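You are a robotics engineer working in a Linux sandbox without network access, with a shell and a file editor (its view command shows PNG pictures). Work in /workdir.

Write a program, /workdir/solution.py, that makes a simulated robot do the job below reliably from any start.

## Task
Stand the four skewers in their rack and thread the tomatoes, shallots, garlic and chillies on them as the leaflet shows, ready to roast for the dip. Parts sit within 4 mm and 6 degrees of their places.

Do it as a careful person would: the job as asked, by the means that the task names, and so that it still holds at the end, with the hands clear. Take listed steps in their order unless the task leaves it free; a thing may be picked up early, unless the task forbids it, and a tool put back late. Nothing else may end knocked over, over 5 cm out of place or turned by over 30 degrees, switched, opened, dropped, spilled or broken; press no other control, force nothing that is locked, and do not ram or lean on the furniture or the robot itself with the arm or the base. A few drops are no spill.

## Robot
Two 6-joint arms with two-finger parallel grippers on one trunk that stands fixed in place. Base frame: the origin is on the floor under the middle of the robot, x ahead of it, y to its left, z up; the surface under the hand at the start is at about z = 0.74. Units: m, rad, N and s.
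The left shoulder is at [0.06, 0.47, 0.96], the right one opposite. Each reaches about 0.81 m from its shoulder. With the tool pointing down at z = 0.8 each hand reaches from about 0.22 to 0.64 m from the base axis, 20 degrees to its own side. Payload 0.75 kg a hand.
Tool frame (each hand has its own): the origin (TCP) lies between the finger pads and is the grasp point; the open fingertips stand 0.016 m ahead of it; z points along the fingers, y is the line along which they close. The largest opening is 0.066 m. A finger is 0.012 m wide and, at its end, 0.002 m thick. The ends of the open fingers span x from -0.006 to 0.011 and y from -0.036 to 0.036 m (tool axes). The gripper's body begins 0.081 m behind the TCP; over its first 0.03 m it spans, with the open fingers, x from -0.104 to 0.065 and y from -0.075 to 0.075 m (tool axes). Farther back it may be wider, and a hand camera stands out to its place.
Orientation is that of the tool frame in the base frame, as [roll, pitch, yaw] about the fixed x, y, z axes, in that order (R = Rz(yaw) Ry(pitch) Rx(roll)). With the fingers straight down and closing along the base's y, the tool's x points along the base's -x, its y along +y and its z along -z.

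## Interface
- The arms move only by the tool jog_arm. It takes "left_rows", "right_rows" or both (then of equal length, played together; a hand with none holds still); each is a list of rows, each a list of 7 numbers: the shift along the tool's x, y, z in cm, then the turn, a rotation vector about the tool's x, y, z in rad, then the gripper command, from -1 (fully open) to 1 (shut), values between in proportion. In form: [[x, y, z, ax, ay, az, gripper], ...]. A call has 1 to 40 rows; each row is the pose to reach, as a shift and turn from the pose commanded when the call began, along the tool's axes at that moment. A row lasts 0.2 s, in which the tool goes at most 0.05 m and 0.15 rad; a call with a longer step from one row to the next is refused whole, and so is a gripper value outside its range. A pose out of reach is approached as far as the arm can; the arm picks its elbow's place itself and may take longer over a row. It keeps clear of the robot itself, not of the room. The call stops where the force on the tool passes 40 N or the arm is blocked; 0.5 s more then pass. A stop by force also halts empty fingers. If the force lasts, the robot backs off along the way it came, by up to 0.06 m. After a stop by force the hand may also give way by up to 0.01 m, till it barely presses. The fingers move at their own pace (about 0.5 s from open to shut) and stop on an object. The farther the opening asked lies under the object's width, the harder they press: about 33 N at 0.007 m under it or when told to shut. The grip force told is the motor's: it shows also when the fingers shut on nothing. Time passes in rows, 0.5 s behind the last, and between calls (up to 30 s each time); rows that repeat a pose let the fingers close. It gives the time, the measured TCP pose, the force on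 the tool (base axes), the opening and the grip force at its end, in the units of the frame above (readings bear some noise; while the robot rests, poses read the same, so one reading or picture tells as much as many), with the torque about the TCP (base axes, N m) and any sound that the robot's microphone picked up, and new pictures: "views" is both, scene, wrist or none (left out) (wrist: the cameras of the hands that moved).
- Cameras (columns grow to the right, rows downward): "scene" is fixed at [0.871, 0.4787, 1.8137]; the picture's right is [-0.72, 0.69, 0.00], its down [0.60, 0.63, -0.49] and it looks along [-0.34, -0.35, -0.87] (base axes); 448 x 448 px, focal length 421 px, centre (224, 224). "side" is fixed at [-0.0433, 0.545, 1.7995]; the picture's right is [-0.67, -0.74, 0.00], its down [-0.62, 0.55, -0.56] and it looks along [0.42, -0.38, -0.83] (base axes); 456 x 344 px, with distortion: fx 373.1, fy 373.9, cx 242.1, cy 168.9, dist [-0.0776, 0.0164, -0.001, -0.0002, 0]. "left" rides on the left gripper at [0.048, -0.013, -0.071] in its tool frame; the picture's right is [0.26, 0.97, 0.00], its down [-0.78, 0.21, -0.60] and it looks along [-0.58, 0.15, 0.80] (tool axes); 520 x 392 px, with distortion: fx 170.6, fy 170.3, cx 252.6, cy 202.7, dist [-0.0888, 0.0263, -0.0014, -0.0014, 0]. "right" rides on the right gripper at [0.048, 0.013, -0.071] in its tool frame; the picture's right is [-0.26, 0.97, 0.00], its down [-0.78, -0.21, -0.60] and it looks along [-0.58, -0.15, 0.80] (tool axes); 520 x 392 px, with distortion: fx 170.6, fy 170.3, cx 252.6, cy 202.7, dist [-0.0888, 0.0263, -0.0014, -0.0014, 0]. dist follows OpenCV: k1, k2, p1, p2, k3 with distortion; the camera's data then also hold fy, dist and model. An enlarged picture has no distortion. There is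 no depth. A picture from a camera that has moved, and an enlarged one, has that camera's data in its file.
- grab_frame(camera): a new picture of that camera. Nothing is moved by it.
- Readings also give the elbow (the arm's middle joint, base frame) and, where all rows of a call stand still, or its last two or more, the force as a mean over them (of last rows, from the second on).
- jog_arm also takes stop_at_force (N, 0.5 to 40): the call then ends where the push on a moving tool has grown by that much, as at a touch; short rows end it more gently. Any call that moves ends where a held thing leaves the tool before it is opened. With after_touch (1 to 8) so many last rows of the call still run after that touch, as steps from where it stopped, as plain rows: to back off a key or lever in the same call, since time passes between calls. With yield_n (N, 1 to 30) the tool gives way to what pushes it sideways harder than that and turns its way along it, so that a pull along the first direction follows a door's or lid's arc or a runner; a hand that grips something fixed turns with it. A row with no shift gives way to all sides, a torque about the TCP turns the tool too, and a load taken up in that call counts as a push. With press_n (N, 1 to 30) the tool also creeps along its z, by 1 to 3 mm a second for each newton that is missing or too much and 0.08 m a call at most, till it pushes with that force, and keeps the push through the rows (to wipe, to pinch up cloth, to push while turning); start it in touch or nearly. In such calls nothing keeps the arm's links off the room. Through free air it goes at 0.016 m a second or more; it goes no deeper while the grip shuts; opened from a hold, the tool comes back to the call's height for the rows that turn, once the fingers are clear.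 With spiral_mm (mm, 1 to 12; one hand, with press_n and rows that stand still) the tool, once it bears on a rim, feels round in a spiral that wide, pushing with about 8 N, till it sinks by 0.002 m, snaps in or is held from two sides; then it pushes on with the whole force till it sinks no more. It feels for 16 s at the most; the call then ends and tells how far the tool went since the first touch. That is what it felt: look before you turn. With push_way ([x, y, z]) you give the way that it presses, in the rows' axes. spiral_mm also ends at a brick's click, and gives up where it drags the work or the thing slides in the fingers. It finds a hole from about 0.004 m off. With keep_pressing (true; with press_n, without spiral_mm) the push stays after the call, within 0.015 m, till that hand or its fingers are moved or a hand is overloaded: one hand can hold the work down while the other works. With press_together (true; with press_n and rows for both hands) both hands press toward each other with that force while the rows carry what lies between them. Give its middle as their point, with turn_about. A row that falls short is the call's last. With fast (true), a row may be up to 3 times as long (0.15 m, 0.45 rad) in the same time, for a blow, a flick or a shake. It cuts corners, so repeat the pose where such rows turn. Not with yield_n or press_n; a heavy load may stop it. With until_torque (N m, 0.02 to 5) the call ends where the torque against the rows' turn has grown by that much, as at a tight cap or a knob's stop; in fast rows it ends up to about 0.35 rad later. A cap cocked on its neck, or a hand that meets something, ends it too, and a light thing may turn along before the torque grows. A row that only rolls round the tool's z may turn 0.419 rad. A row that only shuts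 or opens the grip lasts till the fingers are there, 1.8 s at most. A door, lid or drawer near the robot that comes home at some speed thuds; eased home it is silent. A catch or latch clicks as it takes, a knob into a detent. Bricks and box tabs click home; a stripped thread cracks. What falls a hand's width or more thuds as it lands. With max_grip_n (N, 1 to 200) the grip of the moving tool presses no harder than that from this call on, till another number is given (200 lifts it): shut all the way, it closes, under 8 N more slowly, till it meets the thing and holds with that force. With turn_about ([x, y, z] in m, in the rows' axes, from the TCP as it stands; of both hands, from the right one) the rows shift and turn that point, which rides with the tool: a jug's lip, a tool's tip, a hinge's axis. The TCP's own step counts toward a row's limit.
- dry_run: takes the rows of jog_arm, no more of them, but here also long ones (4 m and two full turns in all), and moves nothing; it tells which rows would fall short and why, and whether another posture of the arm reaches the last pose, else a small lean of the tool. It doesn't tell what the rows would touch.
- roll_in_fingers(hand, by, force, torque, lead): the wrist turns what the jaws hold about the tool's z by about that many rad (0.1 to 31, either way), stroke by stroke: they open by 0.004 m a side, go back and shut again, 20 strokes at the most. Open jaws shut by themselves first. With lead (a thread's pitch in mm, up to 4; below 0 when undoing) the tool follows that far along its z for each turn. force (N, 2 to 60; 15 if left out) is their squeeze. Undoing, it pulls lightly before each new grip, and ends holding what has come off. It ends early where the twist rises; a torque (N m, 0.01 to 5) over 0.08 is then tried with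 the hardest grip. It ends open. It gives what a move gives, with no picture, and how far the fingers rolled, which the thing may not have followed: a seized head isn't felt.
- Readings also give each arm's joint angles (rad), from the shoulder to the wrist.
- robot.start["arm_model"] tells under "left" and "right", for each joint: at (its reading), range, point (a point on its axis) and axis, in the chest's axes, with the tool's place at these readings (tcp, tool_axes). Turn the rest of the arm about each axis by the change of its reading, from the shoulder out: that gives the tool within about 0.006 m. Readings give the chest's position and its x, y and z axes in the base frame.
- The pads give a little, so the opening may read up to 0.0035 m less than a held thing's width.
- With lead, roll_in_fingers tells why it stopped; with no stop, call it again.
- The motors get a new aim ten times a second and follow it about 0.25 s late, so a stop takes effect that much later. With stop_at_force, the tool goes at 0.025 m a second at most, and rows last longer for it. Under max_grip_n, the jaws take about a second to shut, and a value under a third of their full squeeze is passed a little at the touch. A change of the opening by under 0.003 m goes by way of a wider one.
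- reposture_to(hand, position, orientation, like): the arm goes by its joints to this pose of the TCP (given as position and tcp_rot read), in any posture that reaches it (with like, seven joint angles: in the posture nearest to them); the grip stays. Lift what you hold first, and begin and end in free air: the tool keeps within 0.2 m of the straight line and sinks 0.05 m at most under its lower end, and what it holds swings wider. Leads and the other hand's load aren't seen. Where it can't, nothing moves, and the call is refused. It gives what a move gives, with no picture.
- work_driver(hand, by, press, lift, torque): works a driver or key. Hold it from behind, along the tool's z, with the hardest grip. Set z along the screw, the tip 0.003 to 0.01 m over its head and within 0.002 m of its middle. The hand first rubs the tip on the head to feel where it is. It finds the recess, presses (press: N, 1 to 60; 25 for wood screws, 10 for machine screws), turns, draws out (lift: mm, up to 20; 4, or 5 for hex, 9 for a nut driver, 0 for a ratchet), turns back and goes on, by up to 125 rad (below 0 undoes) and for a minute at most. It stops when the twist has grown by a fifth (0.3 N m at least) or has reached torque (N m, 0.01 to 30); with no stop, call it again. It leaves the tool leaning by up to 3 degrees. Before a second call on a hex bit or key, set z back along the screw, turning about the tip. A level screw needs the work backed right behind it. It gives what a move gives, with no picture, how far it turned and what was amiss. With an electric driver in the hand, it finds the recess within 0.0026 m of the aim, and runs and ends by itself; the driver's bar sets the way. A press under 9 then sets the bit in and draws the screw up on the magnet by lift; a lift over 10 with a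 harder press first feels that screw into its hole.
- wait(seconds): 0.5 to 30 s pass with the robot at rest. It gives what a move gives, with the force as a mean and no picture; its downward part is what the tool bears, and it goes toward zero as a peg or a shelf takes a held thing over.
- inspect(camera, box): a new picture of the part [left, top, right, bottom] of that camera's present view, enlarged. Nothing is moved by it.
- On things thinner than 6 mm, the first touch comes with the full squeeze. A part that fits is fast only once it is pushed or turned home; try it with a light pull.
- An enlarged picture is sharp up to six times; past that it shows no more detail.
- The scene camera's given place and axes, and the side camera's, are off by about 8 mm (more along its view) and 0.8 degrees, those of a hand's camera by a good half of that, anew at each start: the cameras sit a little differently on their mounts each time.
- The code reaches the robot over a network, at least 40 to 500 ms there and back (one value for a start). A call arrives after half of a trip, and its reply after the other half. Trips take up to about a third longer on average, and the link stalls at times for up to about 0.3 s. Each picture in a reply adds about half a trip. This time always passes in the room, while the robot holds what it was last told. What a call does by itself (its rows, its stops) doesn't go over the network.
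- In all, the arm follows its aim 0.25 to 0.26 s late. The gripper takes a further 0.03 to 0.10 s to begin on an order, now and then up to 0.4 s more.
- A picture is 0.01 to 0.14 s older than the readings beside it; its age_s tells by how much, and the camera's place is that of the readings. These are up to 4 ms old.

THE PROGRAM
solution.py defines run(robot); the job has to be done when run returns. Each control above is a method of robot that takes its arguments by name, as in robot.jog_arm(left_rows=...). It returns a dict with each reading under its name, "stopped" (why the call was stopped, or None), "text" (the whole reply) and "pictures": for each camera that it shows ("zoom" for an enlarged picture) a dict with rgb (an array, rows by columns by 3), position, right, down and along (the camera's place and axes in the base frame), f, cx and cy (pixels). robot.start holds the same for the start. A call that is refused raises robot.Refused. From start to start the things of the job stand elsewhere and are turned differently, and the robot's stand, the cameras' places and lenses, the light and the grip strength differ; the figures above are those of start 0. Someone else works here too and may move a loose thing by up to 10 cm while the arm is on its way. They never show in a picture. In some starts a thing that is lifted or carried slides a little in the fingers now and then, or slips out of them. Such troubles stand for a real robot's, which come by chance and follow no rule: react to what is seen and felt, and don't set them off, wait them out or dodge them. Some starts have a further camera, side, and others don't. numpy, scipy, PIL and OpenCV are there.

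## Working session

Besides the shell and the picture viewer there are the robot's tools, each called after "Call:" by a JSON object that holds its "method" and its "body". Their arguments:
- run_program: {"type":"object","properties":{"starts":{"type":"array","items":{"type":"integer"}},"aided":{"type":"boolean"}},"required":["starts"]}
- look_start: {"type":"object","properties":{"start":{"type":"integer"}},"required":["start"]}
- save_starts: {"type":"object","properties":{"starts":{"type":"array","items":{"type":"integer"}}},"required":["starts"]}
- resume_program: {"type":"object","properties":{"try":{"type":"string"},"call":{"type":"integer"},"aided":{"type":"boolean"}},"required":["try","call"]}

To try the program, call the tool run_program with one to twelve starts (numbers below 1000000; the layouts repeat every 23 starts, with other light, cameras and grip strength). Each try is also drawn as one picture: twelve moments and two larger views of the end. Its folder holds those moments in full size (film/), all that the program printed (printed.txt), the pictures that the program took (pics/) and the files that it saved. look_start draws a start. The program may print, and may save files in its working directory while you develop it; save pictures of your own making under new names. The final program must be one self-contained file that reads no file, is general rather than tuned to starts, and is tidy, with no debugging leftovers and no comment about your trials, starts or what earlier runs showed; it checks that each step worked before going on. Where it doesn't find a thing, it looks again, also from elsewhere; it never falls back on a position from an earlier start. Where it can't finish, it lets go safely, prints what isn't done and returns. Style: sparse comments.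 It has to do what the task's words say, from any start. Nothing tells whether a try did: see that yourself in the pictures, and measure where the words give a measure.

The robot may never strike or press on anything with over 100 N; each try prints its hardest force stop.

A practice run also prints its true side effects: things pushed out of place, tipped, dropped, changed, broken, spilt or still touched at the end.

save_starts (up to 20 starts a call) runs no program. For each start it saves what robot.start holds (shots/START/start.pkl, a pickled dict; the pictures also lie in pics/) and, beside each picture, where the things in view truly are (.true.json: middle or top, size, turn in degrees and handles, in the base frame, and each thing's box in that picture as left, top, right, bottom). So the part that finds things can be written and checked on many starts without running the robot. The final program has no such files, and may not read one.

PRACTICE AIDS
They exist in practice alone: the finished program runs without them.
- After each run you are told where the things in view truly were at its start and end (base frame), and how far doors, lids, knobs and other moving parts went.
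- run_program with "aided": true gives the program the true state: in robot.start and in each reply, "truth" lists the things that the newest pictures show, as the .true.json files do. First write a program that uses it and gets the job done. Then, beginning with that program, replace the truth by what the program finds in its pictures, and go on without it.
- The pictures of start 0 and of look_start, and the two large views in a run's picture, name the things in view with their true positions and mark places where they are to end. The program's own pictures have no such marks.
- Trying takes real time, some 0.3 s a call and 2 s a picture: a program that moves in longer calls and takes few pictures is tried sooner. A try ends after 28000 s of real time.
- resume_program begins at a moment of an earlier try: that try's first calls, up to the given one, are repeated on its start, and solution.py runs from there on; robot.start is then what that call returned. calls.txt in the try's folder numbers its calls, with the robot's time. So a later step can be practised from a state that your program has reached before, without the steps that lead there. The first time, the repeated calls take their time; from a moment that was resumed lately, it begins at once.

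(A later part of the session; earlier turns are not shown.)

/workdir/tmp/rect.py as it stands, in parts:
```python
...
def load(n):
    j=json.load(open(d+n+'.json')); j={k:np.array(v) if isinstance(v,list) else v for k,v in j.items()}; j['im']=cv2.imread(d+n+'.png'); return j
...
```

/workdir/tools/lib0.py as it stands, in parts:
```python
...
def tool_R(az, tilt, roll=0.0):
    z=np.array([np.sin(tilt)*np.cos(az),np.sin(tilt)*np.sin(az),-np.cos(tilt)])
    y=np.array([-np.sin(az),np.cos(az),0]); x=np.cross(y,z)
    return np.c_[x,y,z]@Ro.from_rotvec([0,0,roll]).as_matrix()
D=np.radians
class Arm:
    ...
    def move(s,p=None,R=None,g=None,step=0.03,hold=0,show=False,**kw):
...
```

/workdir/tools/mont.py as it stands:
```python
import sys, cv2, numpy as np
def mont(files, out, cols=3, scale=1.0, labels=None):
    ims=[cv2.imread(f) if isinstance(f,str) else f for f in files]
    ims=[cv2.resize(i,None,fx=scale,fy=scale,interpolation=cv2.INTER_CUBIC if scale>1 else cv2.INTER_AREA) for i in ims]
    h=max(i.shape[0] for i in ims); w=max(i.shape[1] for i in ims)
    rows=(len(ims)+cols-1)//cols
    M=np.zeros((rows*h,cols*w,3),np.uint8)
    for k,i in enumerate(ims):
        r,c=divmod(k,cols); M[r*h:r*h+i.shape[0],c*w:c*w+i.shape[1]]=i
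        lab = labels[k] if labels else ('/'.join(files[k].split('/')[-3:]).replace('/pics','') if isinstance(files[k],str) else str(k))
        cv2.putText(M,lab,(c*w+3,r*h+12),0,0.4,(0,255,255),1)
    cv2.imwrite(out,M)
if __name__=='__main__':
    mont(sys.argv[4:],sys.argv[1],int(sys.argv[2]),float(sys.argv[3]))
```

Call:
{"method": "resume_program", "body": {"try": "runs/007_start0", "call": 18, "aided": true}}

```text
start 0: the program ran to its end; ended at 52 s after 14 calls; force stops 0; side effects: none; picture: runs/008_start0/film.png
truly, at the start (base frame, m): skewer rack middle [0.518, 0.068, 0.756], turned 1.0 degrees; skewer middle [0.528, -0.174, 0.826], turned -93.0 degrees; skewer middle [0.526, -0.234, 0.826], turned -93.0 degrees; skewer middle [0.523, -0.294, 0.826], turned -93.0 degrees; skewer middle [0.52, -0.354, 0.826], turned -93.0 degrees; small tomato middle [0.356, 0.547, 0.756], turned 93.0 degrees; small tomato middle [0.615, 0.573, 0.756], turned -161.0 degrees; small tomato middle [0.583, 0.329, 0.761], turned 130.0 degrees; small tomato middle [0.472, 0.278, 0.761], turned -63.0 degrees; shallot middle [0.32, 0.465, 0.758], turned -168.0 degrees; shallot middle [0.337, 0.128, 0.753], turned 10.0 degrees; shallot middle [0.461, 0.433, 0.758], turned 179.0 degrees; shallot middle [0.308, 0.185, 0.753], turned -10.0 degrees; garlic clove middle [0.317, -0.044, 0.748], turned -136.0 degrees; garlic clove middle [0.669, 0.266, 0.748], turned -86.0 degrees; garlic clove middle [0.676, 0.403, 0.748], turned -43.0 degrees
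truly, at the end (base frame, m): skewer rack middle [0.558, -0.019, 0.756], turned 36.0 degrees; skewer middle [0.531, -0.184, 0.826], turned -93.0 degrees; skewer middle [0.528, -0.244, 0.826], turned -93.0 degrees; skewer middle [0.525, -0.304, 0.826], turned -93.0 degrees; skewer middle [0.521, -0.364, 0.826], turned -93.0 degrees; small tomato middle [0.356, 0.547, 0.756], turned 93.0 degrees; small tomato middle [0.615, 0.573, 0.756], turned -161.0 degrees; small tomato middle [0.583, 0.329, 0.761], turned 130.0 degrees; small tomato middle [0.472, 0.278, 0.761], turned -63.0 degrees; shallot middle [0.32, 0.465, 0.758], turned -168.0 degrees; shallot middle [0.337, 0.128, 0.753], turned 10.0 degrees; shallot middle [0.461, 0.433, 0.758], turned 179.0 degrees; shallot middle [0.308, 0.185, 0.753], turned -10.0 degrees; garlic clove middle [0.317, -0.044, 0.748], turned -136.0 degrees; garlic clove middle [0.669, 0.266, 0.748], turned -86.0 degrees; garlic clove middle [0.676, 0.403, 0.748], turned -43.0 degrees
68 ] err mm [-14.4  -8.3   9. ] deg [ 0.6 -0.6  0. ] F [ 8.4 20.2  5.2] w 0.0339 q [0.888 1.004 0.    0.887 0.    1.237 0.52 ] None
[{'name': 'skewer rack', 'centre': [0.53, 0.021, 0.756], 'size': [0.29, 0.09, 0.032], 'yaw': 19.0, 'tilt': 0, 'foot_top_z': [0.74, 0.772]}]
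right t=40.2 cmd [ 0.4436 -0.029   0.768 ] err mm [-15.2  -8.    9. ] deg [ 0.8 -0.2  0. ] F [ 6.6 17.7  7.2] w 0.0339 q [0.864 0.986 0.    0.92  0.007 1.223 0.424] None
[{'name': 'skewer rack', 'centre': [0.534, 0.014, 0.756], 'size': [0.29, 0.09, 0.032], 'yaw': 22.0, 'tilt': 0, 'foot_top_z': [0.74, 0.772]}]
right t=41.4 cmd [ 0.4516 -0.041   0.768 ] err mm [-17.   -5.8   9. ] deg [ 0.8 -0.2  0.1] F [ 6.6 17.8  5.5] w 0.0339 q [0.845 0.97  0.    0.953 0.007 1.206 0.332] None
[{'name': 'skewer rack', 'centre': [0.538, 0.009, 0.756], 'size': [0.29, 0.09, 0.032], 'yaw': 24.0, 'tilt': 0, 'foot_top_z': [0.74, 0.772]}]
right t=42.7 cmd [ 0.4596 -0.053   0.768 ] err mm [-16.5  -5.5   9.2] deg [ 0.8 -0.4 -0. ] F [ 5.8 17.5  6.4] w 0.0339 q [0.82  0.955 0.    0.983 0.005 1.189 0.241] None
[{'name': 'skewer rack', 'centre': [0.544, 0.002, 0.756], 'size': [0.29, 0.09, 0.032], 'yaw': 27.0, 'tilt': 0, 'foot_top_z': [0.74, 0.772]}]
right t=44.0 cmd [ 0.4676 -0.065   0.768 ] err mm [-16.   -5.2   9.4] deg [ 0.6 -0.3 -0. ] F [ 4.5 14.5  5.4] w 0.0339 q [0.794 0.948 0.    0.997 0.003 1.187 0.145] None
[{'name': 'skewer rack', 'centre': [0.549, -0.004, 0.756], 'size': [0.29, 0.09, 0.032], 'yaw': 30.0, 'tilt': 0, 'foot_top_z': [0.74, 0.772]}]
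right t=45.2 cmd [ 0.4756 -0.077   0.768 ] err mm [-15.1  -6.2   9.2] deg [ 1.  -0.5 -0.1] F [ 9.4 18.3  5.6] w 0.0339 q [0.766 0.93  0.    1.031 0.007 1.164 0.049] None
[{'name': 'skewer rack', 'centre': [0.554, -0.011, 0.756], 'size': [0.29, 0.09, 0.032], 'yaw': 33.0, 'tilt': 0, 'foot_top_z': [0.74, 0.772]}]
right t=46.6 cmd [ 0.4836 -0.089   0.768 ] err mm [-15.3  -7.3   9.4] deg [ 1.  -0.5 -0.3] F [ 6.5 16.6  4.8] w 0.0339 q [ 0.738  0.918  0.     1.056  0.007  1.152 -0.044] None
[{'name': 'skewer rack', 'centre': [0.558, -0.019, 0.756], 'size': [0.29, 0.09, 0.032], 'yaw': 36.0, 'tilt': 0, 'foot_top_z': [0.74, 0.772]}]
right t=49.4 cmd [ 0.4836 -0.089   0.768 ] err mm [-15.7  -6.8   9.6] deg [ 1.  -0.4 -0.2] F [-2.1 -1.8 -0.7] w 0.049 q [ 0.74   0.918  0.     1.056  0.009  1.152 -0.047] None
right t=51.8 cmd [ 0.4536 -0.069   0.988 ] err mm [ -7.3 -22.   -6.7] deg [-1.2  0.6 -0.6] F [-4.2 -4.6 -5.7] w 0.049 q [ 0.778  0.754  0.     0.672 -0.007  1.738  0.002] None
```

```bash
cd /workdir; cat > tmp/e4.py << 'EOF'
def run(robot):
    L=Arm(robot,'left'); Rr=Arm(robot,'right')
    Rr.move([0.3,-0.4,1.05],tool_R(D(0),D(0)),g=-1)
    rng=np.random.default_rng(1)
    out=[]
    T=[t for t in robot.start['truth']]
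    L.move(g=1)
    poses=[]
    for k in range(26):
        while True:
            p=np.array([rng.uniform(0.28,0.62),rng.uniform(-0.02,0.6),rng.uniform(0.87,1.02)])
            toc=np.arctan2(0.35-p[1],0.55-p[0])
            az=toc+rng.uniform(-0.6,0.6); tilt=rng.uniform(D(-15),D(35))
            R=tool_R(az,tilt); w=p-0.2*R[:,2]-[0.06,0.47,0.96]
            rad=np.arctan2(w[1],w[0])
            if 0.25<np.linalg.norm(w)<0.57 and abs((az-rad+np.pi)%(2*np.pi)-np.pi)<D(110): break
        poses.append((p,R,az))
    poses.sort(key=lambda x:x[2])
    for p,R,az in poses:
        r=L.move(p,R,step=0.045,hold=1,views='wrist')
        out.append({k:v for k,v in r.items() if k!='text'})
    pickle.dump((robot.start,out),open('calib.pkl','wb'))
EOF
cat tools/lib0.py tmp/e4.py > solution.py
```

```text
(no output)
```

Call:
{"method": "run_program", "body": {"starts": [0,6,9,12], "aided": true}}

```text
start 0: the program ran to its end; ended at 55 s after 28 calls; force stops 0; side effects: none; picture: runs/009_start0/film.png
truly, at the start (base frame, m): skewer rack middle [0.518, 0.068, 0.756], turned 1.0 degrees; skewer middle [0.528, -0.174, 0.826], turned -93.0 degrees; skewer middle [0.526, -0.234, 0.826], turned -93.0 degrees; skewer middle [0.523, -0.294, 0.826], turned -93.0 degrees; skewer middle [0.52, -0.354, 0.826], turned -93.0 degrees; small tomato middle [0.356, 0.547, 0.756], turned 93.0 degrees; small tomato middle [0.615, 0.573, 0.756], turned -161.0 degrees; small tomato middle [0.583, 0.329, 0.761], turned 130.0 degrees; small tomato middle [0.472, 0.278, 0.761], turned -63.0 degrees; shallot middle [0.32, 0.465, 0.758], turned -168.0 degrees; shallot middle [0.337, 0.128, 0.753], turned 10.0 degrees; shallot middle [0.461, 0.433, 0.758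], turned 179.0 degrees; shallot middle [0.308, 0.185, 0.753], turned -10.0 degrees; garlic clove middle [0.317, -0.044, 0.748], turned -136.0 degrees; garlic clove middle [0.669, 0.266, 0.748], turned -86.0 degrees; garlic clove middle [0.676, 0.403, 0.748], turned -43.0 degrees
truly, at the end (base frame, m): skewer rack middle [0.518, 0.068, 0.756], turned 1.0 degrees; skewer middle [0.528, -0.174, 0.826], turned -93.0 degrees; skewer middle [0.526, -0.234, 0.826], turned -93.0 degrees; skewer middle [0.523, -0.294, 0.826], turned -93.0 degrees; skewer middle [0.52, -0.354, 0.826], turned -93.0 degrees; small tomato middle [0.356, 0.547, 0.756], turned 93.0 degrees; small tomato middle [0.615, 0.573, 0.756], turned -161.0 degrees; small tomato middle [0.583, 0.329, 0.761], turned 130.0 degrees; small tomato middle [0.472, 0.278, 0.761], turned -63.0 degrees; shallot middle [0.32, 0.465, 0.758], turned -168.0 degrees; shallot middle [0.337, 0.128, 0.753], turned 10.0 degrees; shallot middle [0.461, 0.433, 0.758], turned 179.0 degrees; shallot middle [0.308, 0.185, 0.753], turned -10.0 degrees; garlic clove middle [0.317, -0.044, 0.748], turned -136.0 degrees; garlic clove middle [0.669, 0.266, 0.748], turned -86.0 degrees; garlic clove middle [0.676, 0.403, 0.748], turned -43.0 degrees
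 0.838  0.595] None
left t=27.5 cmd [0.3077 0.5102 0.9992] err mm [-3.5 -1.2 -4.9] deg [-1.   0.4  0. ] F [-2.5 -1.9 -4. ] w 0.0 q [-0.211 -0.433  0.     2.224  0.068  1.222 -0.361] None
left t=29.6 cmd [0.4532 0.2968 0.983 ] err mm [-0.3  2.9  1.9] deg [-0.3  0.3  0.3] F [-6.3  4.3 -1.2] w 0.0 q [ 0.522  0.031  0.     1.854 -0.314  0.906  0.759] None
left t=31.6 cmd [0.529  0.3531 0.9131] err mm [-0.8 -2.3  1.6] deg [-0.6  0.  -0.1] F [-12.    2.1  -0.3] w 0.0 q [0.237 0.518 0.    1.311 0.03  1.349 0.419] None
left t=33.8 cmd [0.2883 0.3975 1.0079] err mm [1.2 1.6 0.2] deg [-0.5  0.2  0.1] F [ 8.  -2.5  1.2] w 0.0 q [ 0.588 -0.648  0.     2.393 -0.403  1.061  0.942] None
left t=35.9 cmd [0.5382 0.3501 1.0077] err mm [-6.3 -0.1  1.2] deg [-0.8 -0.1 -0.1] F [-11.6   2.5  -4.3] w 0.0 q [ 0.278  0.339  0.     1.292 -0.07   1.354  0.501] None
left t=37.8 cmd [0.3312 0.279  1.0042] err mm [-0.5  0.3 -1.9] deg [0.  0.4 0. ] F [ 7.9 -5.8  0.6] w 0.0 q [ 0.735 -0.166  0.     1.97  -0.216  1.203  1.021] None
left t=39.4 cmd [0.385  0.2252 1.0111] err mm [-4.2  4.   1.8] deg [-0.5  0.3  0.2] F [-6.   6.2 -1.9] w 0.0 q [ 0.904 -0.009  0.     1.855 -0.609  1.129  1.419] None
left t=40.9 cmd [0.3864 0.3376 1.0158] err mm [ 0.6 -2.7 -4.3] deg [-0.   0.5 -0. ] F [ 7.9 -5.7 -0.1] w 0.0 q [ 0.586 -0.157  0.     1.97  -0.391  1.122  1.124] None
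left t=42.8 cmd [0.4319 0.2105 0.9416] err mm [-1.4  0.7  2.3] deg [-0.4 -0.3  0.2] F [-9.   6.3 -1. ] w 0.0 q [0.583 0.379 0.    1.44  0.061 1.351 0.993] None
left t=44.9 cmd [0.5264 0.3156 0.9115] err mm [-1.6 -4.2 -2. ] deg [-0.6  0.5  0.1] F [ 2.4 -3.1  2. ] w 0.0 q [ 0.524  0.377  0.     1.677 -0.649  0.908  1.452] None
left t=47.1 cmd [0.3237 0.2133 0.9331] err mm [ 3.8 -1.3 -4.7] deg [ 0.3  0.3 -0.3] F [ 7.3 -6.4 -2.8] w 0.0 q [ 0.84   0.133  0.     1.861 -0.147  1.159  1.634] None
left t=48.6 cmd [0.3962 0.3171 0.8994] err mm [-1.7 -0.7  1.5] deg [-0.6  0.  -0.2] F [-8.2  3.   0.5] w 0.0 q [0.4   0.166 0.    1.911 0.065 1.079 1.169] None
left t=50.8 cmd [0.405  0.048  0.9005] err mm [2.  1.7 2.4] deg [-0.4 -0.  -0.1] F [-10.   12.3  -2.1] w 0.0 q [ 0.883  0.742  0.     0.956 -0.007  1.438  1.745] None
left t=52.7 cmd [0.4711 0.2204 0.9887] err mm [ -0.8  -4.  -13.7] deg [ 0.3  1.4 -0.3] F [10.4 -9.2 -0.4] w 0.0 q [ 0.735  0.555  0.     1.122 -0.452  1.639  1.883] None
left t=54.8 cmd [0.5362 0.3136 0.9195] err mm [ 0.8 -1.4  5.3] deg [-0.9 -0.5  0.1] F [ 0.8 -0.9  4.1] w 0.0 q [0.316 0.545 0.    1.23  0.01  1.354 1.868] None

start 6: the program ran to its end; ended at 59 s after 28 calls; force stops 0; side effects: none; picture: runs/009_start6/film.png
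truly, at the start (base frame, m): skewer rack middle [0.542, 0.049, 0.756], turned -92.0 degrees; skewer middle [0.587, -0.195, 0.826], turned -91.0 degrees; skewer middle [0.586, -0.255, 0.826], turned -91.0 degrees; skewer middle [0.584, -0.315, 0.826], turned -91.0 degrees; skewer middle [0.583, -0.375, 0.826], turned -91.0 degrees; small tomato middle [0.544, 0.459, 0.761], turned 153.0 degrees; small tomato middle [0.602, 0.591, 0.756], turned 1.0 degrees; small tomato middle [0.627, 0.454, 0.761], turned -132.0 degrees; small tomato middle [0.687, 0.21, 0.756], turned -34.0 degrees; shallot middle [0.551, 0.371, 0.758], turned -88.0 degrees; shallot middle [0.655, 0.115, 0.753], turned 27.0 degrees; shallot middle [0.386, 0.1, 0.753], turned 69.0 degrees; shallot middle [0.531, 0.302, 0.758], turned 96.0 degrees; garlic clove middle [0.345, -0.02, 0.748], turned -114.0 degrees; garlic clove middle [0.447, 0.084, 0.748], turned -158.0 degrees; garlic clove middle [0.333, 0.125, 0.748], turned -132.0 degrees
truly, at the end (base frame, m): skewer rack middle [0.542, 0.049, 0.756], turned -92.0 degrees; skewer middle [0.587, -0.195, 0.826], turned -91.0 degrees; skewer middle [0.586, -0.255, 0.826], turned -91.0 degrees; skewer middle [0.584, -0.315, 0.826], turned -91.0 degrees; skewer middle [0.583, -0.375, 0.826], turned -91.0 degrees; small tomato middle [0.544, 0.459, 0.761], turned 153.0 degrees; small tomato middle [0.602, 0.591, 0.756], turned 1.0 degrees; small tomato middle [0.627, 0.454, 0.761], turned -132.0 degrees; small tomato middle [0.687, 0.21, 0.756], turned -34.0 degrees; shallot middle [0.551, 0.371, 0.758], turned -88.0 degrees; shallot middle [0.655, 0.115, 0.753], turned 27.0 degrees; shallot middle [0.386, 0.1, 0.753], turned 69.0 degrees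; shallot middle [0.531, 0.302, 0.758], turned 96.0 degrees; garlic clove middle [0.345, -0.02, 0.748], turned -114.0 degrees; garlic clove middle [0.447, 0.084, 0.748], turned -158.0 degrees; garlic clove middle [0.333, 0.125, 0.748], turned -132.0 degrees
one
left t=29.8 cmd [0.3077 0.5102 0.9992] err mm [-1.9 -2.  -6.3] deg [-0.8  0.7 -0.1] F [-0.4 -0.9 -6.4] w 0.0 q [-0.204 -0.424  0.     2.222  0.065  1.218 -0.356] None
left t=32.1 cmd [0.4532 0.2968 0.983 ] err mm [-3.1  3.1  0.7] deg [-0.4  0.3  0.1] F [-8.3  5.3 -1.5] w 0.0 q [ 0.525  0.023  0.     1.869 -0.316  0.895  0.763] None
left t=34.1 cmd [0.529  0.3531 0.9131] err mm [-2.3 -1.   1.7] deg [-0.5 -0.1 -0.3] F [-13.5   2.6  -2.1] w 0.0 q [0.237 0.511 0.    1.323 0.026 1.342 0.414] None
left t=36.4 cmd [0.2883 0.3975 1.0079] err mm [ 2.6 -0.1 -0.1] deg [-0.8 -0.1  0. ] F [ 7.  -2.9  1.7] w 0.0 q [ 0.592 -0.642  0.     2.393 -0.407  1.051  0.949] None
left t=38.7 cmd [0.5382 0.3501 1.0077] err mm [-2.7 -0.3  0.9] deg [-0.4 -0.3 -0.3] F [-12.6   3.1  -4.4] w 0.0 q [ 0.278  0.351  0.     1.274 -0.077  1.356  0.501] None
left t=40.8 cmd [0.3312 0.279  1.0042] err mm [ 2.8 -1.1 -2.8] deg [-0.1  0.3  0. ] F [ 6.7 -6.1  1.7] w 0.0 q [ 0.73  -0.155  0.     1.963 -0.215  1.196  1.016] None
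left t=42.4 cmd [0.385  0.2252 1.0111] err mm [-2.6  3.7  0.4] deg [0.2 0.2 0. ] F [-5.6  7.3 -1.7] w 0.0 q [ 0.906  0.002  0.     1.852 -0.62   1.133  1.419] None
left t=44.2 cmd [0.3864 0.3376 1.0158] err mm [ 1.2 -2.8 -1.9] deg [-0.2 -0.  -0.1] F [ 7.1 -5.9  1. ] w 0.0 q [ 0.586 -0.162  0.     1.969 -0.393  1.119  1.126] None
left t=46.3 cmd [0.4319 0.2105 0.9416] err mm [-0.7  2.2  2. ] deg [ 0.  -0.2 -0.2] F [-10.1   6.5  -3. ] w 0.0 q [0.581 0.382 0.    1.436 0.058 1.358 0.988] None
left t=48.5 cmd [0.5264 0.3156 0.9115] err mm [ 0.3 -3.5  0.1] deg [-0.4  0.3  0. ] F [ 4.9 -4.3  2. ] w 0.0 q [ 0.522  0.377  0.     1.67  -0.653  0.911  1.447] None
left t=50.8 cmd [0.3237 0.2133 0.9331] err mm [ 2.  -0.1 -5. ] deg [ 0.4  0.1 -0.2] F [ 8.5 -7.7 -1.1] w 0.0 q [ 0.843  0.127  0.     1.869 -0.152  1.157  1.644] None
left t=52.5 cmd [0.3962 0.3171 0.8994] err mm [-2.6  0.2  1.7] deg [-0.4 -0.3 -0.2] F [-5.1  2.6  1.1] w 0.0 q [0.401 0.161 0.    1.918 0.059 1.073 1.176] None
left t=54.8 cmd [0.405  0.048  0.9005] err mm [-0.1  2.1  1.7] deg [-0.2 -0.1 -0.2] F [-9.9 13.1 -3.3] w 0.0 q [ 0.887  0.737  0.     0.969 -0.01   1.435  1.747] None
left t=56.9 cmd [0.4711 0.2204 0.9887] err mm [  0.7  -2.7 -11.6] deg [ 0.3  1.1 -0.2] F [ 12.2 -11.2   0.3] w 0.0 q [ 0.733  0.552  0.     1.121 -0.457  1.639  1.881] None
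left t=59.2 cmd [0.5362 0.3136 0.9195] err mm [ 1.3 -1.5  5.6] deg [-0.3 -0.7 -0.3] F [ 2.7 -2.   3.1] w 0.0 q [ 0.319  0.546  0.     1.229 -0.002  1.354  1.869] None

start 9: the program ran to its end; ended at 57 s after 28 calls; force stops 0; side effects: none; picture: runs/009_start9/film.png
truly, at the start (base frame, m): skewer rack middle [0.488, 0.023, 0.756], turned -88.0 degrees; skewer middle [0.527, -0.18, 0.826], turned -90.0 degrees; skewer middle [0.527, -0.24, 0.826], turned -90.0 degrees; skewer middle [0.527, -0.3, 0.826], turned -90.0 degrees; skewer middle [0.527, -0.36, 0.826], turned -90.0 degrees; small tomato middle [0.565, 0.575, 0.756], turned 88.0 degrees; small tomato middle [0.383, 0.169, 0.756], turned 95.0 degrees; small tomato middle [0.403, 0.367, 0.761], turned 41.0 degrees; small tomato middle [0.493, 0.334, 0.761], turned -171.0 degrees; shallot middle [0.434, 0.543, 0.753], turned -92.0 degrees; shallot middle [0.704, 0.419, 0.753], turned -33.0 degrees; shallot middle [0.684, 0.32, 0.753], turned 88.0 degrees; shallot middle [0.607, 0.142, 0.753], turned -54.0 degrees; garlic clove middle [0.566, 0.286, 0.753], turned -141.0 degrees; garlic clove middle [0.342, 0.096, 0.748], turned 147.0 degrees; garlic clove middle [0.331, 0.529, 0.748], turned -15.0 degrees
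truly, at the end (base frame, m): skewer rack middle [0.488, 0.023, 0.756], turned -88.0 degrees; skewer middle [0.527, -0.18, 0.826], turned -90.0 degrees; skewer middle [0.527, -0.24, 0.826], turned -90.0 degrees; skewer middle [0.527, -0.3, 0.826], turned -90.0 degrees; skewer middle [0.527, -0.36, 0.826], turned -90.0 degrees; small tomato middle [0.565, 0.575, 0.756], turned 88.0 degrees; small tomato middle [0.383, 0.169, 0.756], turned 95.0 degrees; small tomato middle [0.403, 0.367, 0.761], turned 41.0 degrees; small tomato middle [0.493, 0.334, 0.761], turned -171.0 degrees; shallot middle [0.434, 0.543, 0.753], turned -92.0 degrees; shallot middle [0.704, 0.419, 0.753], turned -33.0 degrees; shallot middle [0.684, 0.32, 0.753], turned 88.0 degrees; shallot middle [0.607, 0.142, 0.753], turned -54.0 degrees; garlic clove middle [0.566, 0.286, 0.753], turned -141.0 degrees; garlic clove middle [0.342, 0.096, 0.748], turned 147.0 degrees; garlic clove middle [0.331, 0.529, 0.748], turned -15.0 degrees
5] None
left t=28.5 cmd [0.3077 0.5102 0.9992] err mm [-4.5  1.1 -5.8] deg [-1.1  0.4  0. ] F [-1.4 -0.9 -5. ] w 0.0 q [-0.223 -0.433  0.     2.227  0.072  1.222 -0.374] None
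left t=30.9 cmd [0.4532 0.2968 0.983 ] err mm [-3.9  3.2  0.5] deg [-0.7  0.1 -0. ] F [-7.2  4.4 -2.4] w 0.0 q [ 0.524  0.019  0.     1.876 -0.312  0.888  0.759] None
left t=32.9 cmd [0.529  0.3531 0.9131] err mm [-2.6 -1.5  0.2] deg [-0.5 -0.1 -0. ] F [-13.5   2.4  -2.1] w 0.0 q [0.237 0.511 0.    1.326 0.026 1.339 0.421] None
left t=35.1 cmd [0.2883 0.3975 1.0079] err mm [-2.   0.1  0.5] deg [-0.6 -0.   0.1] F [ 7.7 -3.1  2.1] w 0.0 q [ 0.609 -0.658  0.     2.4   -0.412  1.068  0.967] None
left t=37.3 cmd [0.5382 0.3501 1.0077] err mm [-4.   0.5  2.2] deg [-0.7  0.1 -0.2] F [-13.2   3.5  -4.7] w 0.0 q [ 0.276  0.347  0.     1.274 -0.072  1.363  0.497] None
left t=39.4 cmd [0.3312 0.279  1.0042] err mm [-0.5 -2.2 -1.5] deg [-0.3  0.6  0.1] F [ 8.2 -6.4  1.4] w 0.0 q [ 0.737 -0.161  0.     1.965 -0.209  1.204  1.021] None
left t=41.0 cmd [0.385  0.2252 1.0111] err mm [-2.8  2.8  3.1] deg [-0.2  0.1  0.3] F [-5.5  8.1 -2.5] w 0.0 q [ 0.908 -0.002  0.     1.845 -0.614  1.136  1.419] None
left t=42.6 cmd [0.3864 0.3376 1.0158] err mm [-0.3 -1.7 -4. ] deg [-0.1  0.4 -0.2] F [ 7.9 -5.1  2. ] w 0.0 q [ 0.585 -0.162  0.     1.976 -0.391  1.121  1.121] None
left t=44.6 cmd [0.4319 0.2105 0.9416] err mm [-2.8 -0.   1.5] deg [-0.5 -0.2 -0.1] F [-9.8  5.9 -1.7] w 0.0 q [0.585 0.379 0.    1.442 0.065 1.351 0.99 ] None
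left t=46.8 cmd [0.5264 0.3156 0.9115] err mm [-1.9 -2.4 -1.8] deg [-0.5  0.7  0.1] F [ 6.4 -2.6  2.3] w 0.0 q [ 0.52   0.374  0.     1.681 -0.646  0.908  1.445] None
left t=49.1 cmd [0.3237 0.2133 0.9331] err mm [ 4.6 -1.5 -4.7] deg [ 0.2  0.5 -0.1] F [ 7.6 -7.6 -1.3] w 0.0 q [ 0.838  0.136  0.     1.857 -0.145  1.162  1.634] None
left t=50.7 cmd [0.3962 0.3171 0.8994] err mm [-1.1 -3.3  4. ] deg [-0.6 -0.1 -0.1] F [-6.5  2.6  1.7] w 0.0 q [0.407 0.166 0.    1.902 0.065 1.086 1.18 ] None
left t=52.9 cmd [0.405  0.048  0.9005] err mm [-1.   0.1  2.5] deg [-0.3  0.1  0. ] F [-10.8  12.9  -2.2] w 0.0 q [ 0.89   0.744  0.     0.955 -0.007  1.445  1.754] None
left t=54.9 cmd [0.4711 0.2204 0.9887] err mm [ -0.1  -2.  -11.8] deg [ 0.5  1.4 -0.3] F [ 12.3 -11.1   1.1] w 0.0 q [ 0.731  0.552  0.     1.122 -0.456  1.642  1.878] None
left t=57.2 cmd [0.5362 0.3136 0.9195] err mm [ 0.2 -0.8  3.9] deg [-0.4 -0.1  0.2] F [-2.2  0.7  2. ] w 0.0 q [0.316 0.55  0.    1.227 0.005 1.361 1.873] None

start 12: the program ran to its end; ended at 52 s after 28 calls; force stops 0; side effects: none; picture: runs/009_start12/film.png
truly, at the start (base frame, m): skewer rack middle [0.533, 0.051, 0.756], turned -91.0 degrees; skewer middle [0.575, -0.212, 0.826], turned -84.0 degrees; skewer middle [0.581, -0.271, 0.826], turned -84.0 degrees; skewer middle [0.587, -0.331, 0.826], turned -84.0 degrees; skewer middle [0.593, -0.391, 0.826], turned -84.0 degrees; small tomato middle [0.423, 0.442, 0.761], turned -115.0 degrees; small tomato middle [0.66, 0.143, 0.756], turned 82.0 degrees; small tomato middle [0.445, 0.265, 0.761], turned 21.0 degrees; small tomato middle [0.449, 0.357, 0.761], turned -145.0 degrees; shallot middle [0.316, 0.514, 0.753], turned -63.0 degrees; shallot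 middle [0.376, 0.054, 0.753], turned -162.0 degrees; shallot middle [0.698, 0.532, 0.753], turned 73.0 degrees; shallot middle [0.517, 0.281, 0.758], turned -20.0 degrees; garlic clove middle [0.409, 0.178, 0.748], turned -39.0 degrees; garlic clove middle [0.685, 0.199, 0.748], turned 15.0 degrees; garlic clove middle [0.349, 0.147, 0.748], turned 136.0 degrees
truly, at the end (base frame, m): skewer rack middle [0.533, 0.051, 0.756], turned -91.0 degrees; skewer middle [0.575, -0.212, 0.826], turned -84.0 degrees; skewer middle [0.581, -0.271, 0.826], turned -84.0 degrees; skewer middle [0.587, -0.331, 0.826], turned -84.0 degrees; skewer middle [0.593, -0.391, 0.826], turned -84.0 degrees; small tomato middle [0.423, 0.442, 0.761], turned -115.0 degrees; small tomato middle [0.66, 0.143, 0.756], turned 82.0 degrees; small tomato middle [0.445, 0.265, 0.761], turned 21.0 degrees; small tomato middle [0.449, 0.357, 0.761], turned -145.0 degrees; shallot middle [0.316, 0.514, 0.753], turned -63.0 degrees; shallot middle [0.376, 0.054, 0.753], turned -162.0 degrees; shallot middle [0.698, 0.532, 0.753], turned 73.0 degrees; shallot middle [0.517, 0.281, 0.758], turned -20.0 degrees; garlic clove middle [0.409, 0.178, 0.748], turned -39.0 degrees; garlic clove middle [0.685, 0.199, 0.748], turned 15.0 degrees; garlic clove middle [0.349, 0.147, 0.748], turned 136.0 degrees
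 0.838  0.614] None
left t=26.3 cmd [0.3077 0.5102 0.9992] err mm [-5.8  0.6 -1.6] deg [-0.7  0.4  0.1] F [-4.6 -1.7 -5.2] w 0.0 q [-0.216 -0.443  0.     2.22   0.065  1.234 -0.365] None
left t=28.3 cmd [0.4532 0.2968 0.983 ] err mm [-5.6  4.7  1.8] deg [-0.2  0.2 -0. ] F [-8.1  5.2  0.1] w 0.0 q [ 0.527  0.014  0.     1.878 -0.318  0.899  0.761] None
left t=30.1 cmd [0.529  0.3531 0.9131] err mm [-0.5  0.5  1.7] deg [-0.1 -0.2  0. ] F [-13.6   3.3  -0.8] w 0.0 q [0.236 0.517 0.    1.312 0.019 1.349 0.422] None
left t=32.2 cmd [0.2883 0.3975 1.0079] err mm [ 0.8 -0.7 -4.8] deg [-0.2  0.1  0. ] F [ 7.8 -3.2  2. ] w 0.0 q [ 0.607 -0.639  0.     2.407 -0.419  1.049  0.972] None
left t=34.3 cmd [0.5382 0.3501 1.0077] err mm [-2.5  0.7 -0.8] deg [-0.4 -0.2 -0.2] F [-12.9   2.9  -3.9] w 0.0 q [ 0.276  0.351  0.     1.278 -0.079  1.354  0.501] None
left t=36.1 cmd [0.3312 0.279  1.0042] err mm [ 2.  -0.9 -7.8] deg [0.7 0.7 0.1] F [ 7.1 -6.4  2.6] w 0.0 q [ 0.735 -0.145  0.     1.969 -0.222  1.196  1.025] None
left t=37.5 cmd [0.385  0.2252 1.0111] err mm [-0.3  2.9  1.2] deg [-0.1  0.   0.4] F [-5.7  7.2 -1.8] w 0.0 q [ 0.902  0.005  0.     1.843 -0.62   1.131  1.422] None
left t=39.0 cmd [0.3864 0.3376 1.0158] err mm [ 2.  -3.3 -2.7] deg [-0.1  0.4 -0.2] F [ 8.4 -5.9  0.6] w 0.0 q [ 0.585 -0.155  0.     1.962 -0.387  1.126  1.117] None
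left t=40.8 cmd [0.4319 0.2105 0.9416] err mm [-1.4  1.8  3.5] deg [ 0.  -0.3  0.3] F [-9.1  7.1 -2.8] w 0.0 q [0.583 0.38  0.    1.433 0.056 1.361 0.995] None
left t=42.8 cmd [0.5264 0.3156 0.9115] err mm [-2.  -0.7 -6.2] deg [0.  0.9 0. ] F [ 7.9 -5.1 -0.5] w 0.0 q [ 0.52   0.382  0.     1.688 -0.66   0.904  1.452] None
left t=44.9 cmd [0.3237 0.2133 0.9331] err mm [ 1.9  4.1 -5.6] deg [0.8 0.3 0.1] F [ 7.5 -7.7 -2.2] w 0.0 q [ 0.836  0.122  0.     1.878 -0.154  1.161  1.639] None
left t=46.3 cmd [0.3962 0.3171 0.8994] err mm [-5.5  2.2  3.3] deg [ 0.1 -0.1 -0. ] F [-7.7  3.5  0.2] w 0.0 q [0.403 0.15  0.    1.927 0.051 1.082 1.185] None
left t=48.3 cmd [0.405  0.048  0.9005] err mm [3.5 2.2 0.4] deg [-0.3 -0.   0.1] F [-11.2  13.4  -1.9] w 0.0 q [ 0.881  0.749  0.     0.951 -0.009  1.44   1.747] None
left t=50.1 cmd [0.4711 0.2204 0.9887] err mm [  2.   -5.8 -17. ] deg [ 0.8  1.1 -0.4] F [ 11.8 -10.   -1. ] w 0.0 q [ 0.738  0.569  0.     1.112 -0.463  1.635  1.885] None
left t=52.2 cmd [0.5362 0.3136 0.9195] err mm [ 0.1 -2.1  4.7] deg [-0.3 -0.4 -0.1] F [ 1.8 -0.5  4.3] w 0.0 q [0.321 0.546 0.    1.23  0.002 1.358 1.873] None
```

```bash
cd /workdir; ls -la --time-style=full-iso runs/*/calib.pkl; ls runs/009*
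```

```text
-rw-r--r-- 1 agent agent 18301509 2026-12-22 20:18:32.774350089 +0000 runs/009_start0/calib.pkl
-rw-r--r-- 1 agent agent 18301519 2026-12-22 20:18:30.562349996 +0000 runs/009_start12/calib.pkl
-rw-r--r-- 1 agent agent 18301524 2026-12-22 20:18:34.914350179 +0000 runs/009_start6/calib.pkl
-rw-r--r-- 1 agent agent 18301529 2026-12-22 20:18:35.018350184 +0000 runs/009_start9/calib.pkl
runs/009_start0:
calib.pkl
calls.txt
film
film.png
pics
printed.txt
solution.py

runs/009_start12:
calib.pkl
calls.txt
film
film.png
pics
printed.txt
solution.py

runs/009_start6:
calib.pkl
calls.txt
film
film.png
pics
printed.txt
solution.py

runs/009_start9:
calib.pkl
calls.txt
film
film.png
pics
printed.txt
solution.py
```

```bash
cd /workdir; python3 tools/mont.py tmp/a.png 4 0.9 $(for s in 0 6 9 12; do ls runs/009_start$s/pics/*left.png | sed -n '4p;12p;20p'; done)
```

```text
(no output)
```

View /workdir/tmp/a.png

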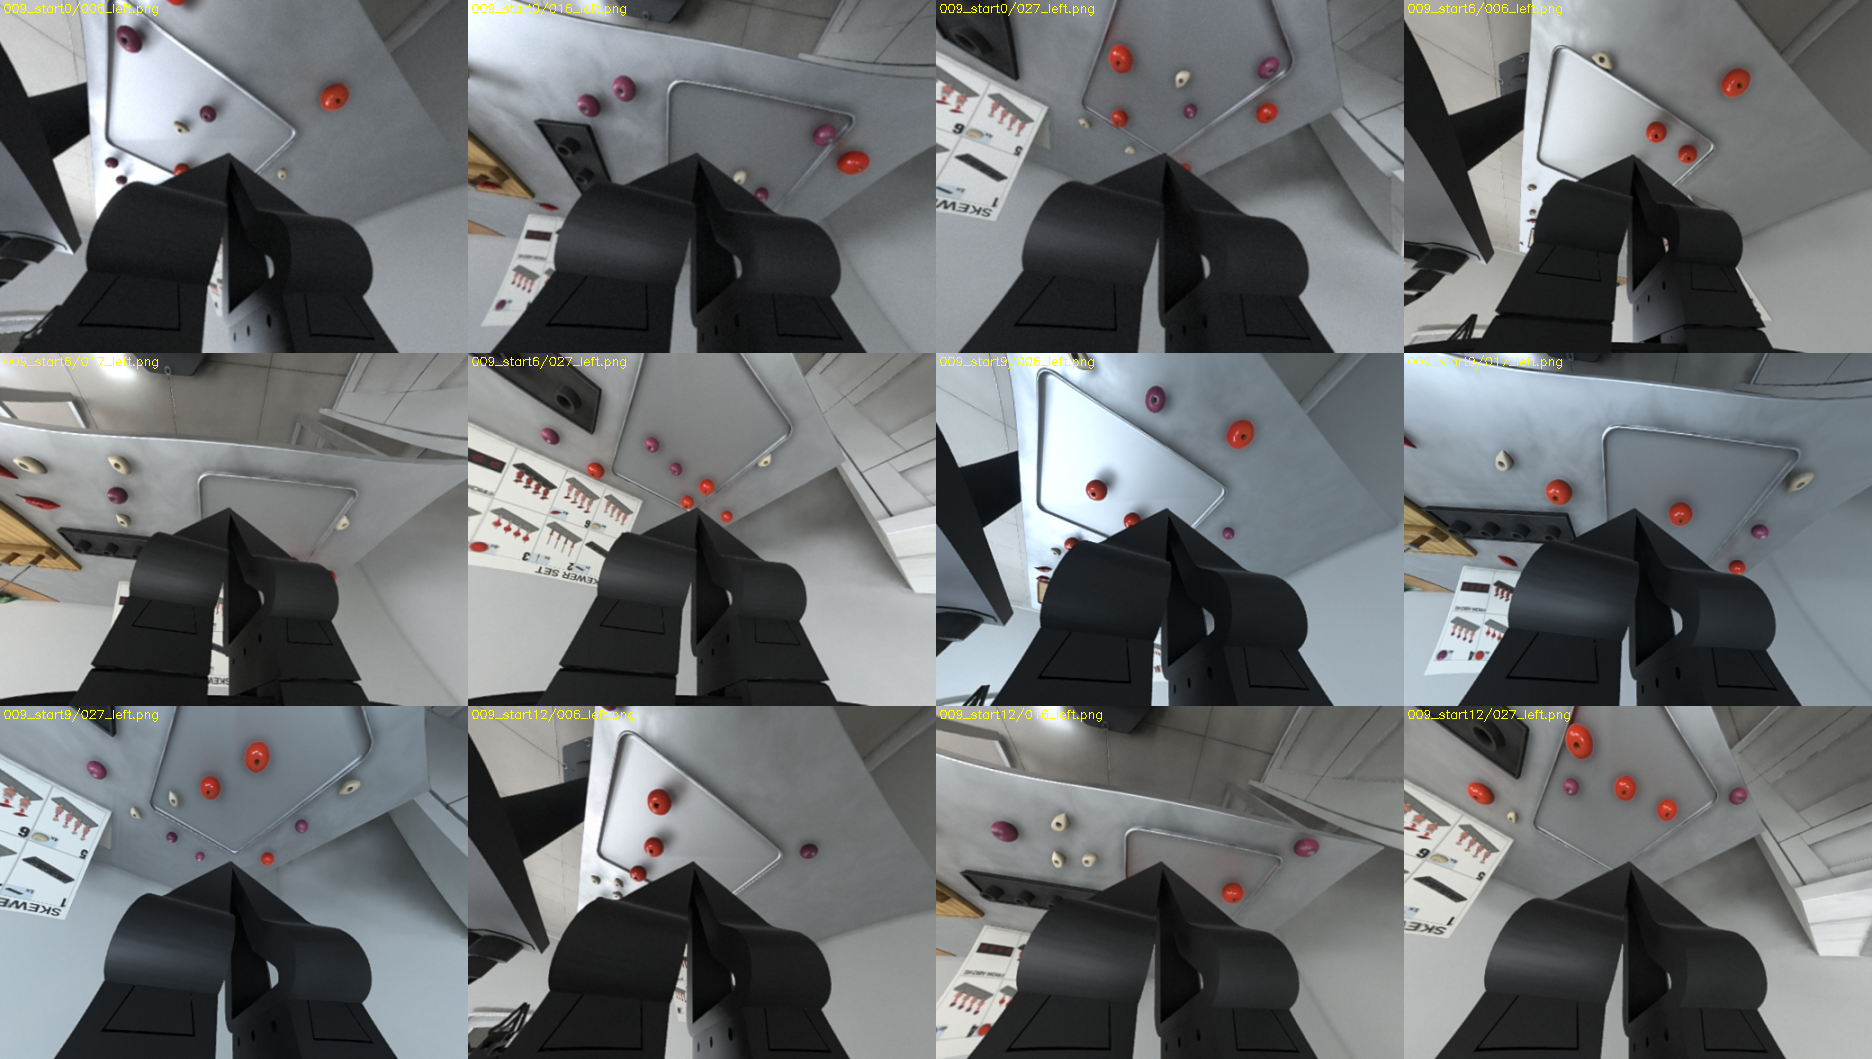

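```bash
cd /workdir; cat > tmp/cal.py << 'EOF'
import sys; sys.path.insert(0,'tools')
from lib0 import *
from scipy.optimize import least_squares
def undist(pic,uv):
    x=(uv[:,0]-pic['cx'])/pic['f']; y=(uv[:,1]-pic['cy'])/pic.get('fy',pic['f'])
    x0,y0=x.copy(),y.copy()
    if 'dist' in pic:
        k1,k2,p1,p2,k3=pic['dist']
        for _ in range(25):
            r2=x*x+y*y; s=1+k1*r2+k2*r2*r2
            x,y=(x0-2*p1*x*y-p2*(r2+2*x*x))/s,(y0-p1*(r2+2*y*y)-2*p2*x*y)/s
    d=np.c_[x,y,np.ones(len(x))]; return d/np.linalg.norm(d,axis=1)[:,None]
def blobs(pic):
    im=pic['rgb'].astype(np.float32); r,g,b=im[...,0],im[...,1],im[...,2]
    red=(r-g)/(r+g+30)
    m=(red>0.13).astype(np.uint8)
    cs,_=cv2.findContours(m,cv2.RETR_EXTERNAL,cv2.CHAIN_APPROX_NONE)
    out=[]
    for c in cs:
        if len(c)<20: continue
        c=c[:,0].astype(float)
        if c.min()<1 or c[:,0].max()>518 or c[:,1].max()>390: continue
        d=undist(pic,c+0.5)
        n=np.linalg.lstsq(d,np.ones(len(d)),rcond=None)[0]; ang=np.arccos(np.clip(d@n/np.linalg.norm(n),-1,1))
        if ang.std()/ang.mean()<0.07: out.append((n/np.linalg.norm(n),ang.mean()))
    return out
def fk(model,q):
    R=np.eye(3); t=np.zeros(3); frames=[]
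    for j in range(7):
        a=np.array(model['axis'][j]); p=np.array(model['point'][j])
        if j==2: continue
        a=a/np.linalg.norm(a)
        frames.append((R@p+t,R@a))
        Rj=Ro.from_rotvec(a*(q[j]-model['at'][j])).as_matrix()
        t=R@(p-Rj@p)+t; R=R@Rj
    return R@np.array(model['tcp'])+t+[0,0,0.96], R@np.array(model['tool_axes']).T, frames
for s in (0,6,9,12):
    st,out=pickle.load(open(f'runs/009_start{s}/calib.pkl','rb'))
    T=[t for t in st['truth'] if t['name'] in('small tomato','shallot')]
    P=np.array([t['centre'] for t in T]); rad=np.array([0.019 if t['name']!='shallot' else 0.0145 for t in T])
    obs=[]; fe=[]
    for k,r in enumerate(out):
        pic=r['pictures']['left']; C=np.c_[pic['right'],pic['down'],pic['along']]
        p,R,fr=fk(st['arm_model']['left'],r['left_joint angles'])
        Rm=Ro.from_euler('xyz',r['left_tcp_rot']).as_matrix()
        fe.append(np.r_[(p-r['left_position'])*1000,np.degrees(Ro.from_matrix(R@Rm.T).as_rotvec()),Rm.T@(pic['position']-r['left_position'])*1000])
        r['fr']=fr
        D_=(P-pic['position'])@C; dist=np.linalg.norm(D_,axis=1); D_/=dist[:,None]
        for n,a in blobs(pic):
            e=np.arccos(np.clip(D_@n,-1,1)); i=np.argmin(e)
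            if e[i]<0.12 and abs(np.log(a*dist[i]/rad[i]))<0.2: obs.append((k,i,n))
    print('start',s,len(obs),'fk vs reading std',np.std(fe,0))
    def pose(x,r,mode):
        pic=r['pictures']['left']; C=np.c_[pic['right'],pic['down'],pic['along']]; c=pic['position'].copy()
        c=c+C@x[0:3]; C=C@Ro.from_rotvec(x[3:6]).as_matrix()
        dq=x[6:12].copy()
        if mode>=1:
            tau=np.zeros(6); fr=r['fr']
            coms=[(0.5*(fr[1][0]+fr[2][0]),0.8,1),(0.5*(fr[2][0]+fr[3][0]),0.3,2),(0.5*(fr[3][0]+fr[4][0]),0.3,3),(fr[5][0],0.8,5)]
            for cm,m,jj in coms:
                for j in range(jj+1): tau[j]+=np.cross(cm-fr[j][0],[0,0,-9.81*m])@fr[j][1]
            dq[1:5]+=x[12:16]*tau[1:5]; r['tau']=tau
            if mode>=2: dq[1:5]+=x[16:20]*np.tanh(tau[1:5]/0.1)
        for j in range(5,-1,-1):
            p,a=r['fr'][j]; p=p+[0,0,0.96]; Rj=Ro.from_rotvec(a*dq[j]).as_matrix(); c=Rj@(c-p)+p; C=Rj@C
        if mode>=3: c=c+x[20:23]
        return c,C
    for mode in (0,1,2,3):
        def res(x):
            ps=[pose(x,r,mode) for r in out]; e=[]
            for k,i,n in obs:
                c,C=ps[k]; d=(P[i]-c)@C; L=np.linalg.norm(d); e.append((d-n*L)*1000)
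            return np.r_[np.ravel(e),x*np.r_[[50]*3,[30]*3,[5]*6,[10]*8,[50]*3]]
        f=least_squares(res,np.zeros(23),loss='soft_l1',f_scale=1.0)
        e=np.linalg.norm(f.fun[:-23].reshape(-1,3),axis=1)
        if mode==0: print(' raw',np.median(np.linalg.norm(res(np.zeros(23))[:-23].reshape(-1,3),axis=1)))
        print(' mode',mode,'med %.2f p90 %.2f'%(np.median(e),np.percentile(e,90)),'cam',np.round(f.x[:3]*1000,1),np.round(np.degrees(f.x[3:6]),1),'dq',np.round(np.degrees(f.x[6:12]),1),'flex',np.round(np.degrees(f.x[12:20]),2),np.round(f.x[20:]*1000,1))
EOF
python3 tmp/cal.py
```

```text
start 0 56 fk vs reading std [0.182  0.2359 0.3072 0.0395 0.0552 0.052  0.3735 0.1487 0.1321]
 raw 8.205112725457326
 mode 0 med 0.48 p90 0.89 cam [ 1.4 -0.8  4.1] [ 0.1 -0.  -0.2] dq [-0.7  0.2 -0.   1.6  0.1  1. ] flex [0. 0. 0. 0. 0. 0. 0. 0.] [0. 0. 0.]
 mode 1 med 0.46 p90 0.82 cam [ 1.4 -1.6  4.3] [-0.  -0.  -0.2] dq [-0.7  0.  -0.2  1.6  0.   1. ] flex [0.01 0.1  0.15 0.21 0.   0.   0.   0.  ] [0. 0. 0.]
 mode 2 med 0.46 p90 0.80 cam [ 1.3 -1.6  4.4] [-0.  -0.  -0.2] dq [-0.7 -0.  -0.2  1.6  0.   1. ] flex [ 0.01  0.09  0.07  0.17 -0.   -0.04  0.03  0.01] [0. 0. 0.]
 mode 3 med 0.28 p90 0.68 cam [ 0.8 -2.   4.1] [-0.  -0.1 -0.1] dq [-0.5 -0.1 -0.1  1.6  0.1  1.2] flex [ 0.02  0.08  0.05 -0.04 -0.02 -0.03  0.04  0.05] [ 0.8  1.8 -0.3]
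start 6 60 fk vs reading std [0.254  0.2192 0.2666 0.0569 0.0474 0.0655 0.2897 0.1967 0.188 ]
 raw 5.413614643234618
 mode 0 med 0.70 p90 1.37 cam [-0.4  0.  -5. ] [ 0.1 -0.1  0.5] dq [-0.   0.  -0.  -0.2  0.6 -0.4] flex [0. 0. 0. 0. 0. 0. 0. 0.] [0. 0. 0.]
 mode 1 med 0.44 p90 0.89 cam [ 0.9 -1.2 -5.3] [-0.2 -0.3  0.2] dq [-0.   0.5 -0.3 -0.3  0.7 -0.6] flex [-0.05  0.01  0.07  0.58  0.    0.    0.    0.  ] [0. 0. 0.]
 mode 2 med 0.44 p90 0.84 cam [ 1.  -1.  -5.4] [-0.2 -0.3  0.2] dq [-0.   0.5 -0.3 -0.2  0.7 -0.6] flex [-0.05  0.01  0.18  0.36  0.12 -0.07 -0.05  0.04] [0. 0. 0.]
 mode 3 med 0.23 p90 0.49 cam [ 0.8 -1.1 -6.5] [-0.2 -0.1 -0. ] dq [ 0.1  0.1  0.1 -0.3  0.8 -0.7] flex [-0.01 -0.    0.17  0.28  0.02  0.02 -0.01  0.  ] [ 3.1  0.6 -0.7]
start 9 68 fk vs reading std [0.2323 0.3415 0.3322 0.0573 0.0681 0.0661 0.2799 0.1618 0.1313]
 raw 11.456751071473917
 mode 0 med 0.54 p90 0.96 cam [-1.5 -3.5 -0.2] [-0.4  0.3  0.1] dq [ 0.8  0.3  0.  -2.1 -0.8  1.3] flex [0. 0. 0. 0. 0. 0. 0. 0.] [0. 0. 0.]
 mode 1 med 0.44 p90 0.94 cam [-1.5 -3.1 -0.1] [-0.3  0.3  0.1] dq [ 0.8  0.2  0.2 -2.  -0.8  1.3] flex [ 0.02 -0.05  0.03 -0.13  0.    0.    0.    0.  ] [0. 0. 0.]
 mode 2 med 0.42 p90 0.98 cam [-1.5 -2.9 -0.2] [-0.3  0.3  0. ] dq [ 0.8  0.2  0.2 -2.  -0.8  1.2] flex [ 0.02 -0.07 -0.16  0.32  0.06  0.04  0.05 -0.08] [0. 0. 0.]
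 mode 3 med 0.34 p90 0.72 cam [-1.1 -1.9 -0.2] [-0.3  0.2  0.1] dq [ 0.7  0.4  0.  -2.  -0.9  1.2] flex [-0.01 -0.08 -0.24  0.1   0.09  0.01 -0.01 -0.02] [-2.6 -0.6 -1.4]
start 12 74 fk vs reading std [0.2844 0.2312 0.3306 0.052  0.0612 0.0516 0.3717 0.1668 0.2386]
 raw 18.047562911390205
 mode 0 med 1.66 p90 2.81 cam [-1.3 -2.1  6.6] [-0.3  1.3  0.1] dq [-1.2  0.3 -0.5  2.6  2.2  1.1] flex [0. 0. 0. 0. 0. 0. 0. 0.] [0. 0. 0.]
 mode 1 med 1.02 p90 2.07 cam [ 0.2 -3.   5.2] [-0.6  1.2 -0.5] dq [-1.1  1.2 -1.2  2.4  2.3  0.9] flex [-0.1   0.1  -0.22  0.88  0.    0.    0.    0.  ] [0. 0. 0.]
 mode 2 med 1.01 p90 2.06 cam [ 0.3 -3.5  5. ] [-0.7  1.  -0.2] dq [-1.1  0.9 -1.1  2.5  2.3  1.2] flex [-0.09  0.16 -0.23 -0.63  0.23 -0.27  0.    0.27] [0. 0. 0.]
 mode 3 med 0.41 p90 0.83 cam [ 1.7 -5.4  4.4] [-0.8  0.6  0.3] dq [-0.8 -0.5 -0.2  2.4  2.4  2. ] flex [ 0.03  0.14  0.22  0.01 -0.12 -0.04  0.11  0.04] [ 8.2  0.7 -2. ]
```

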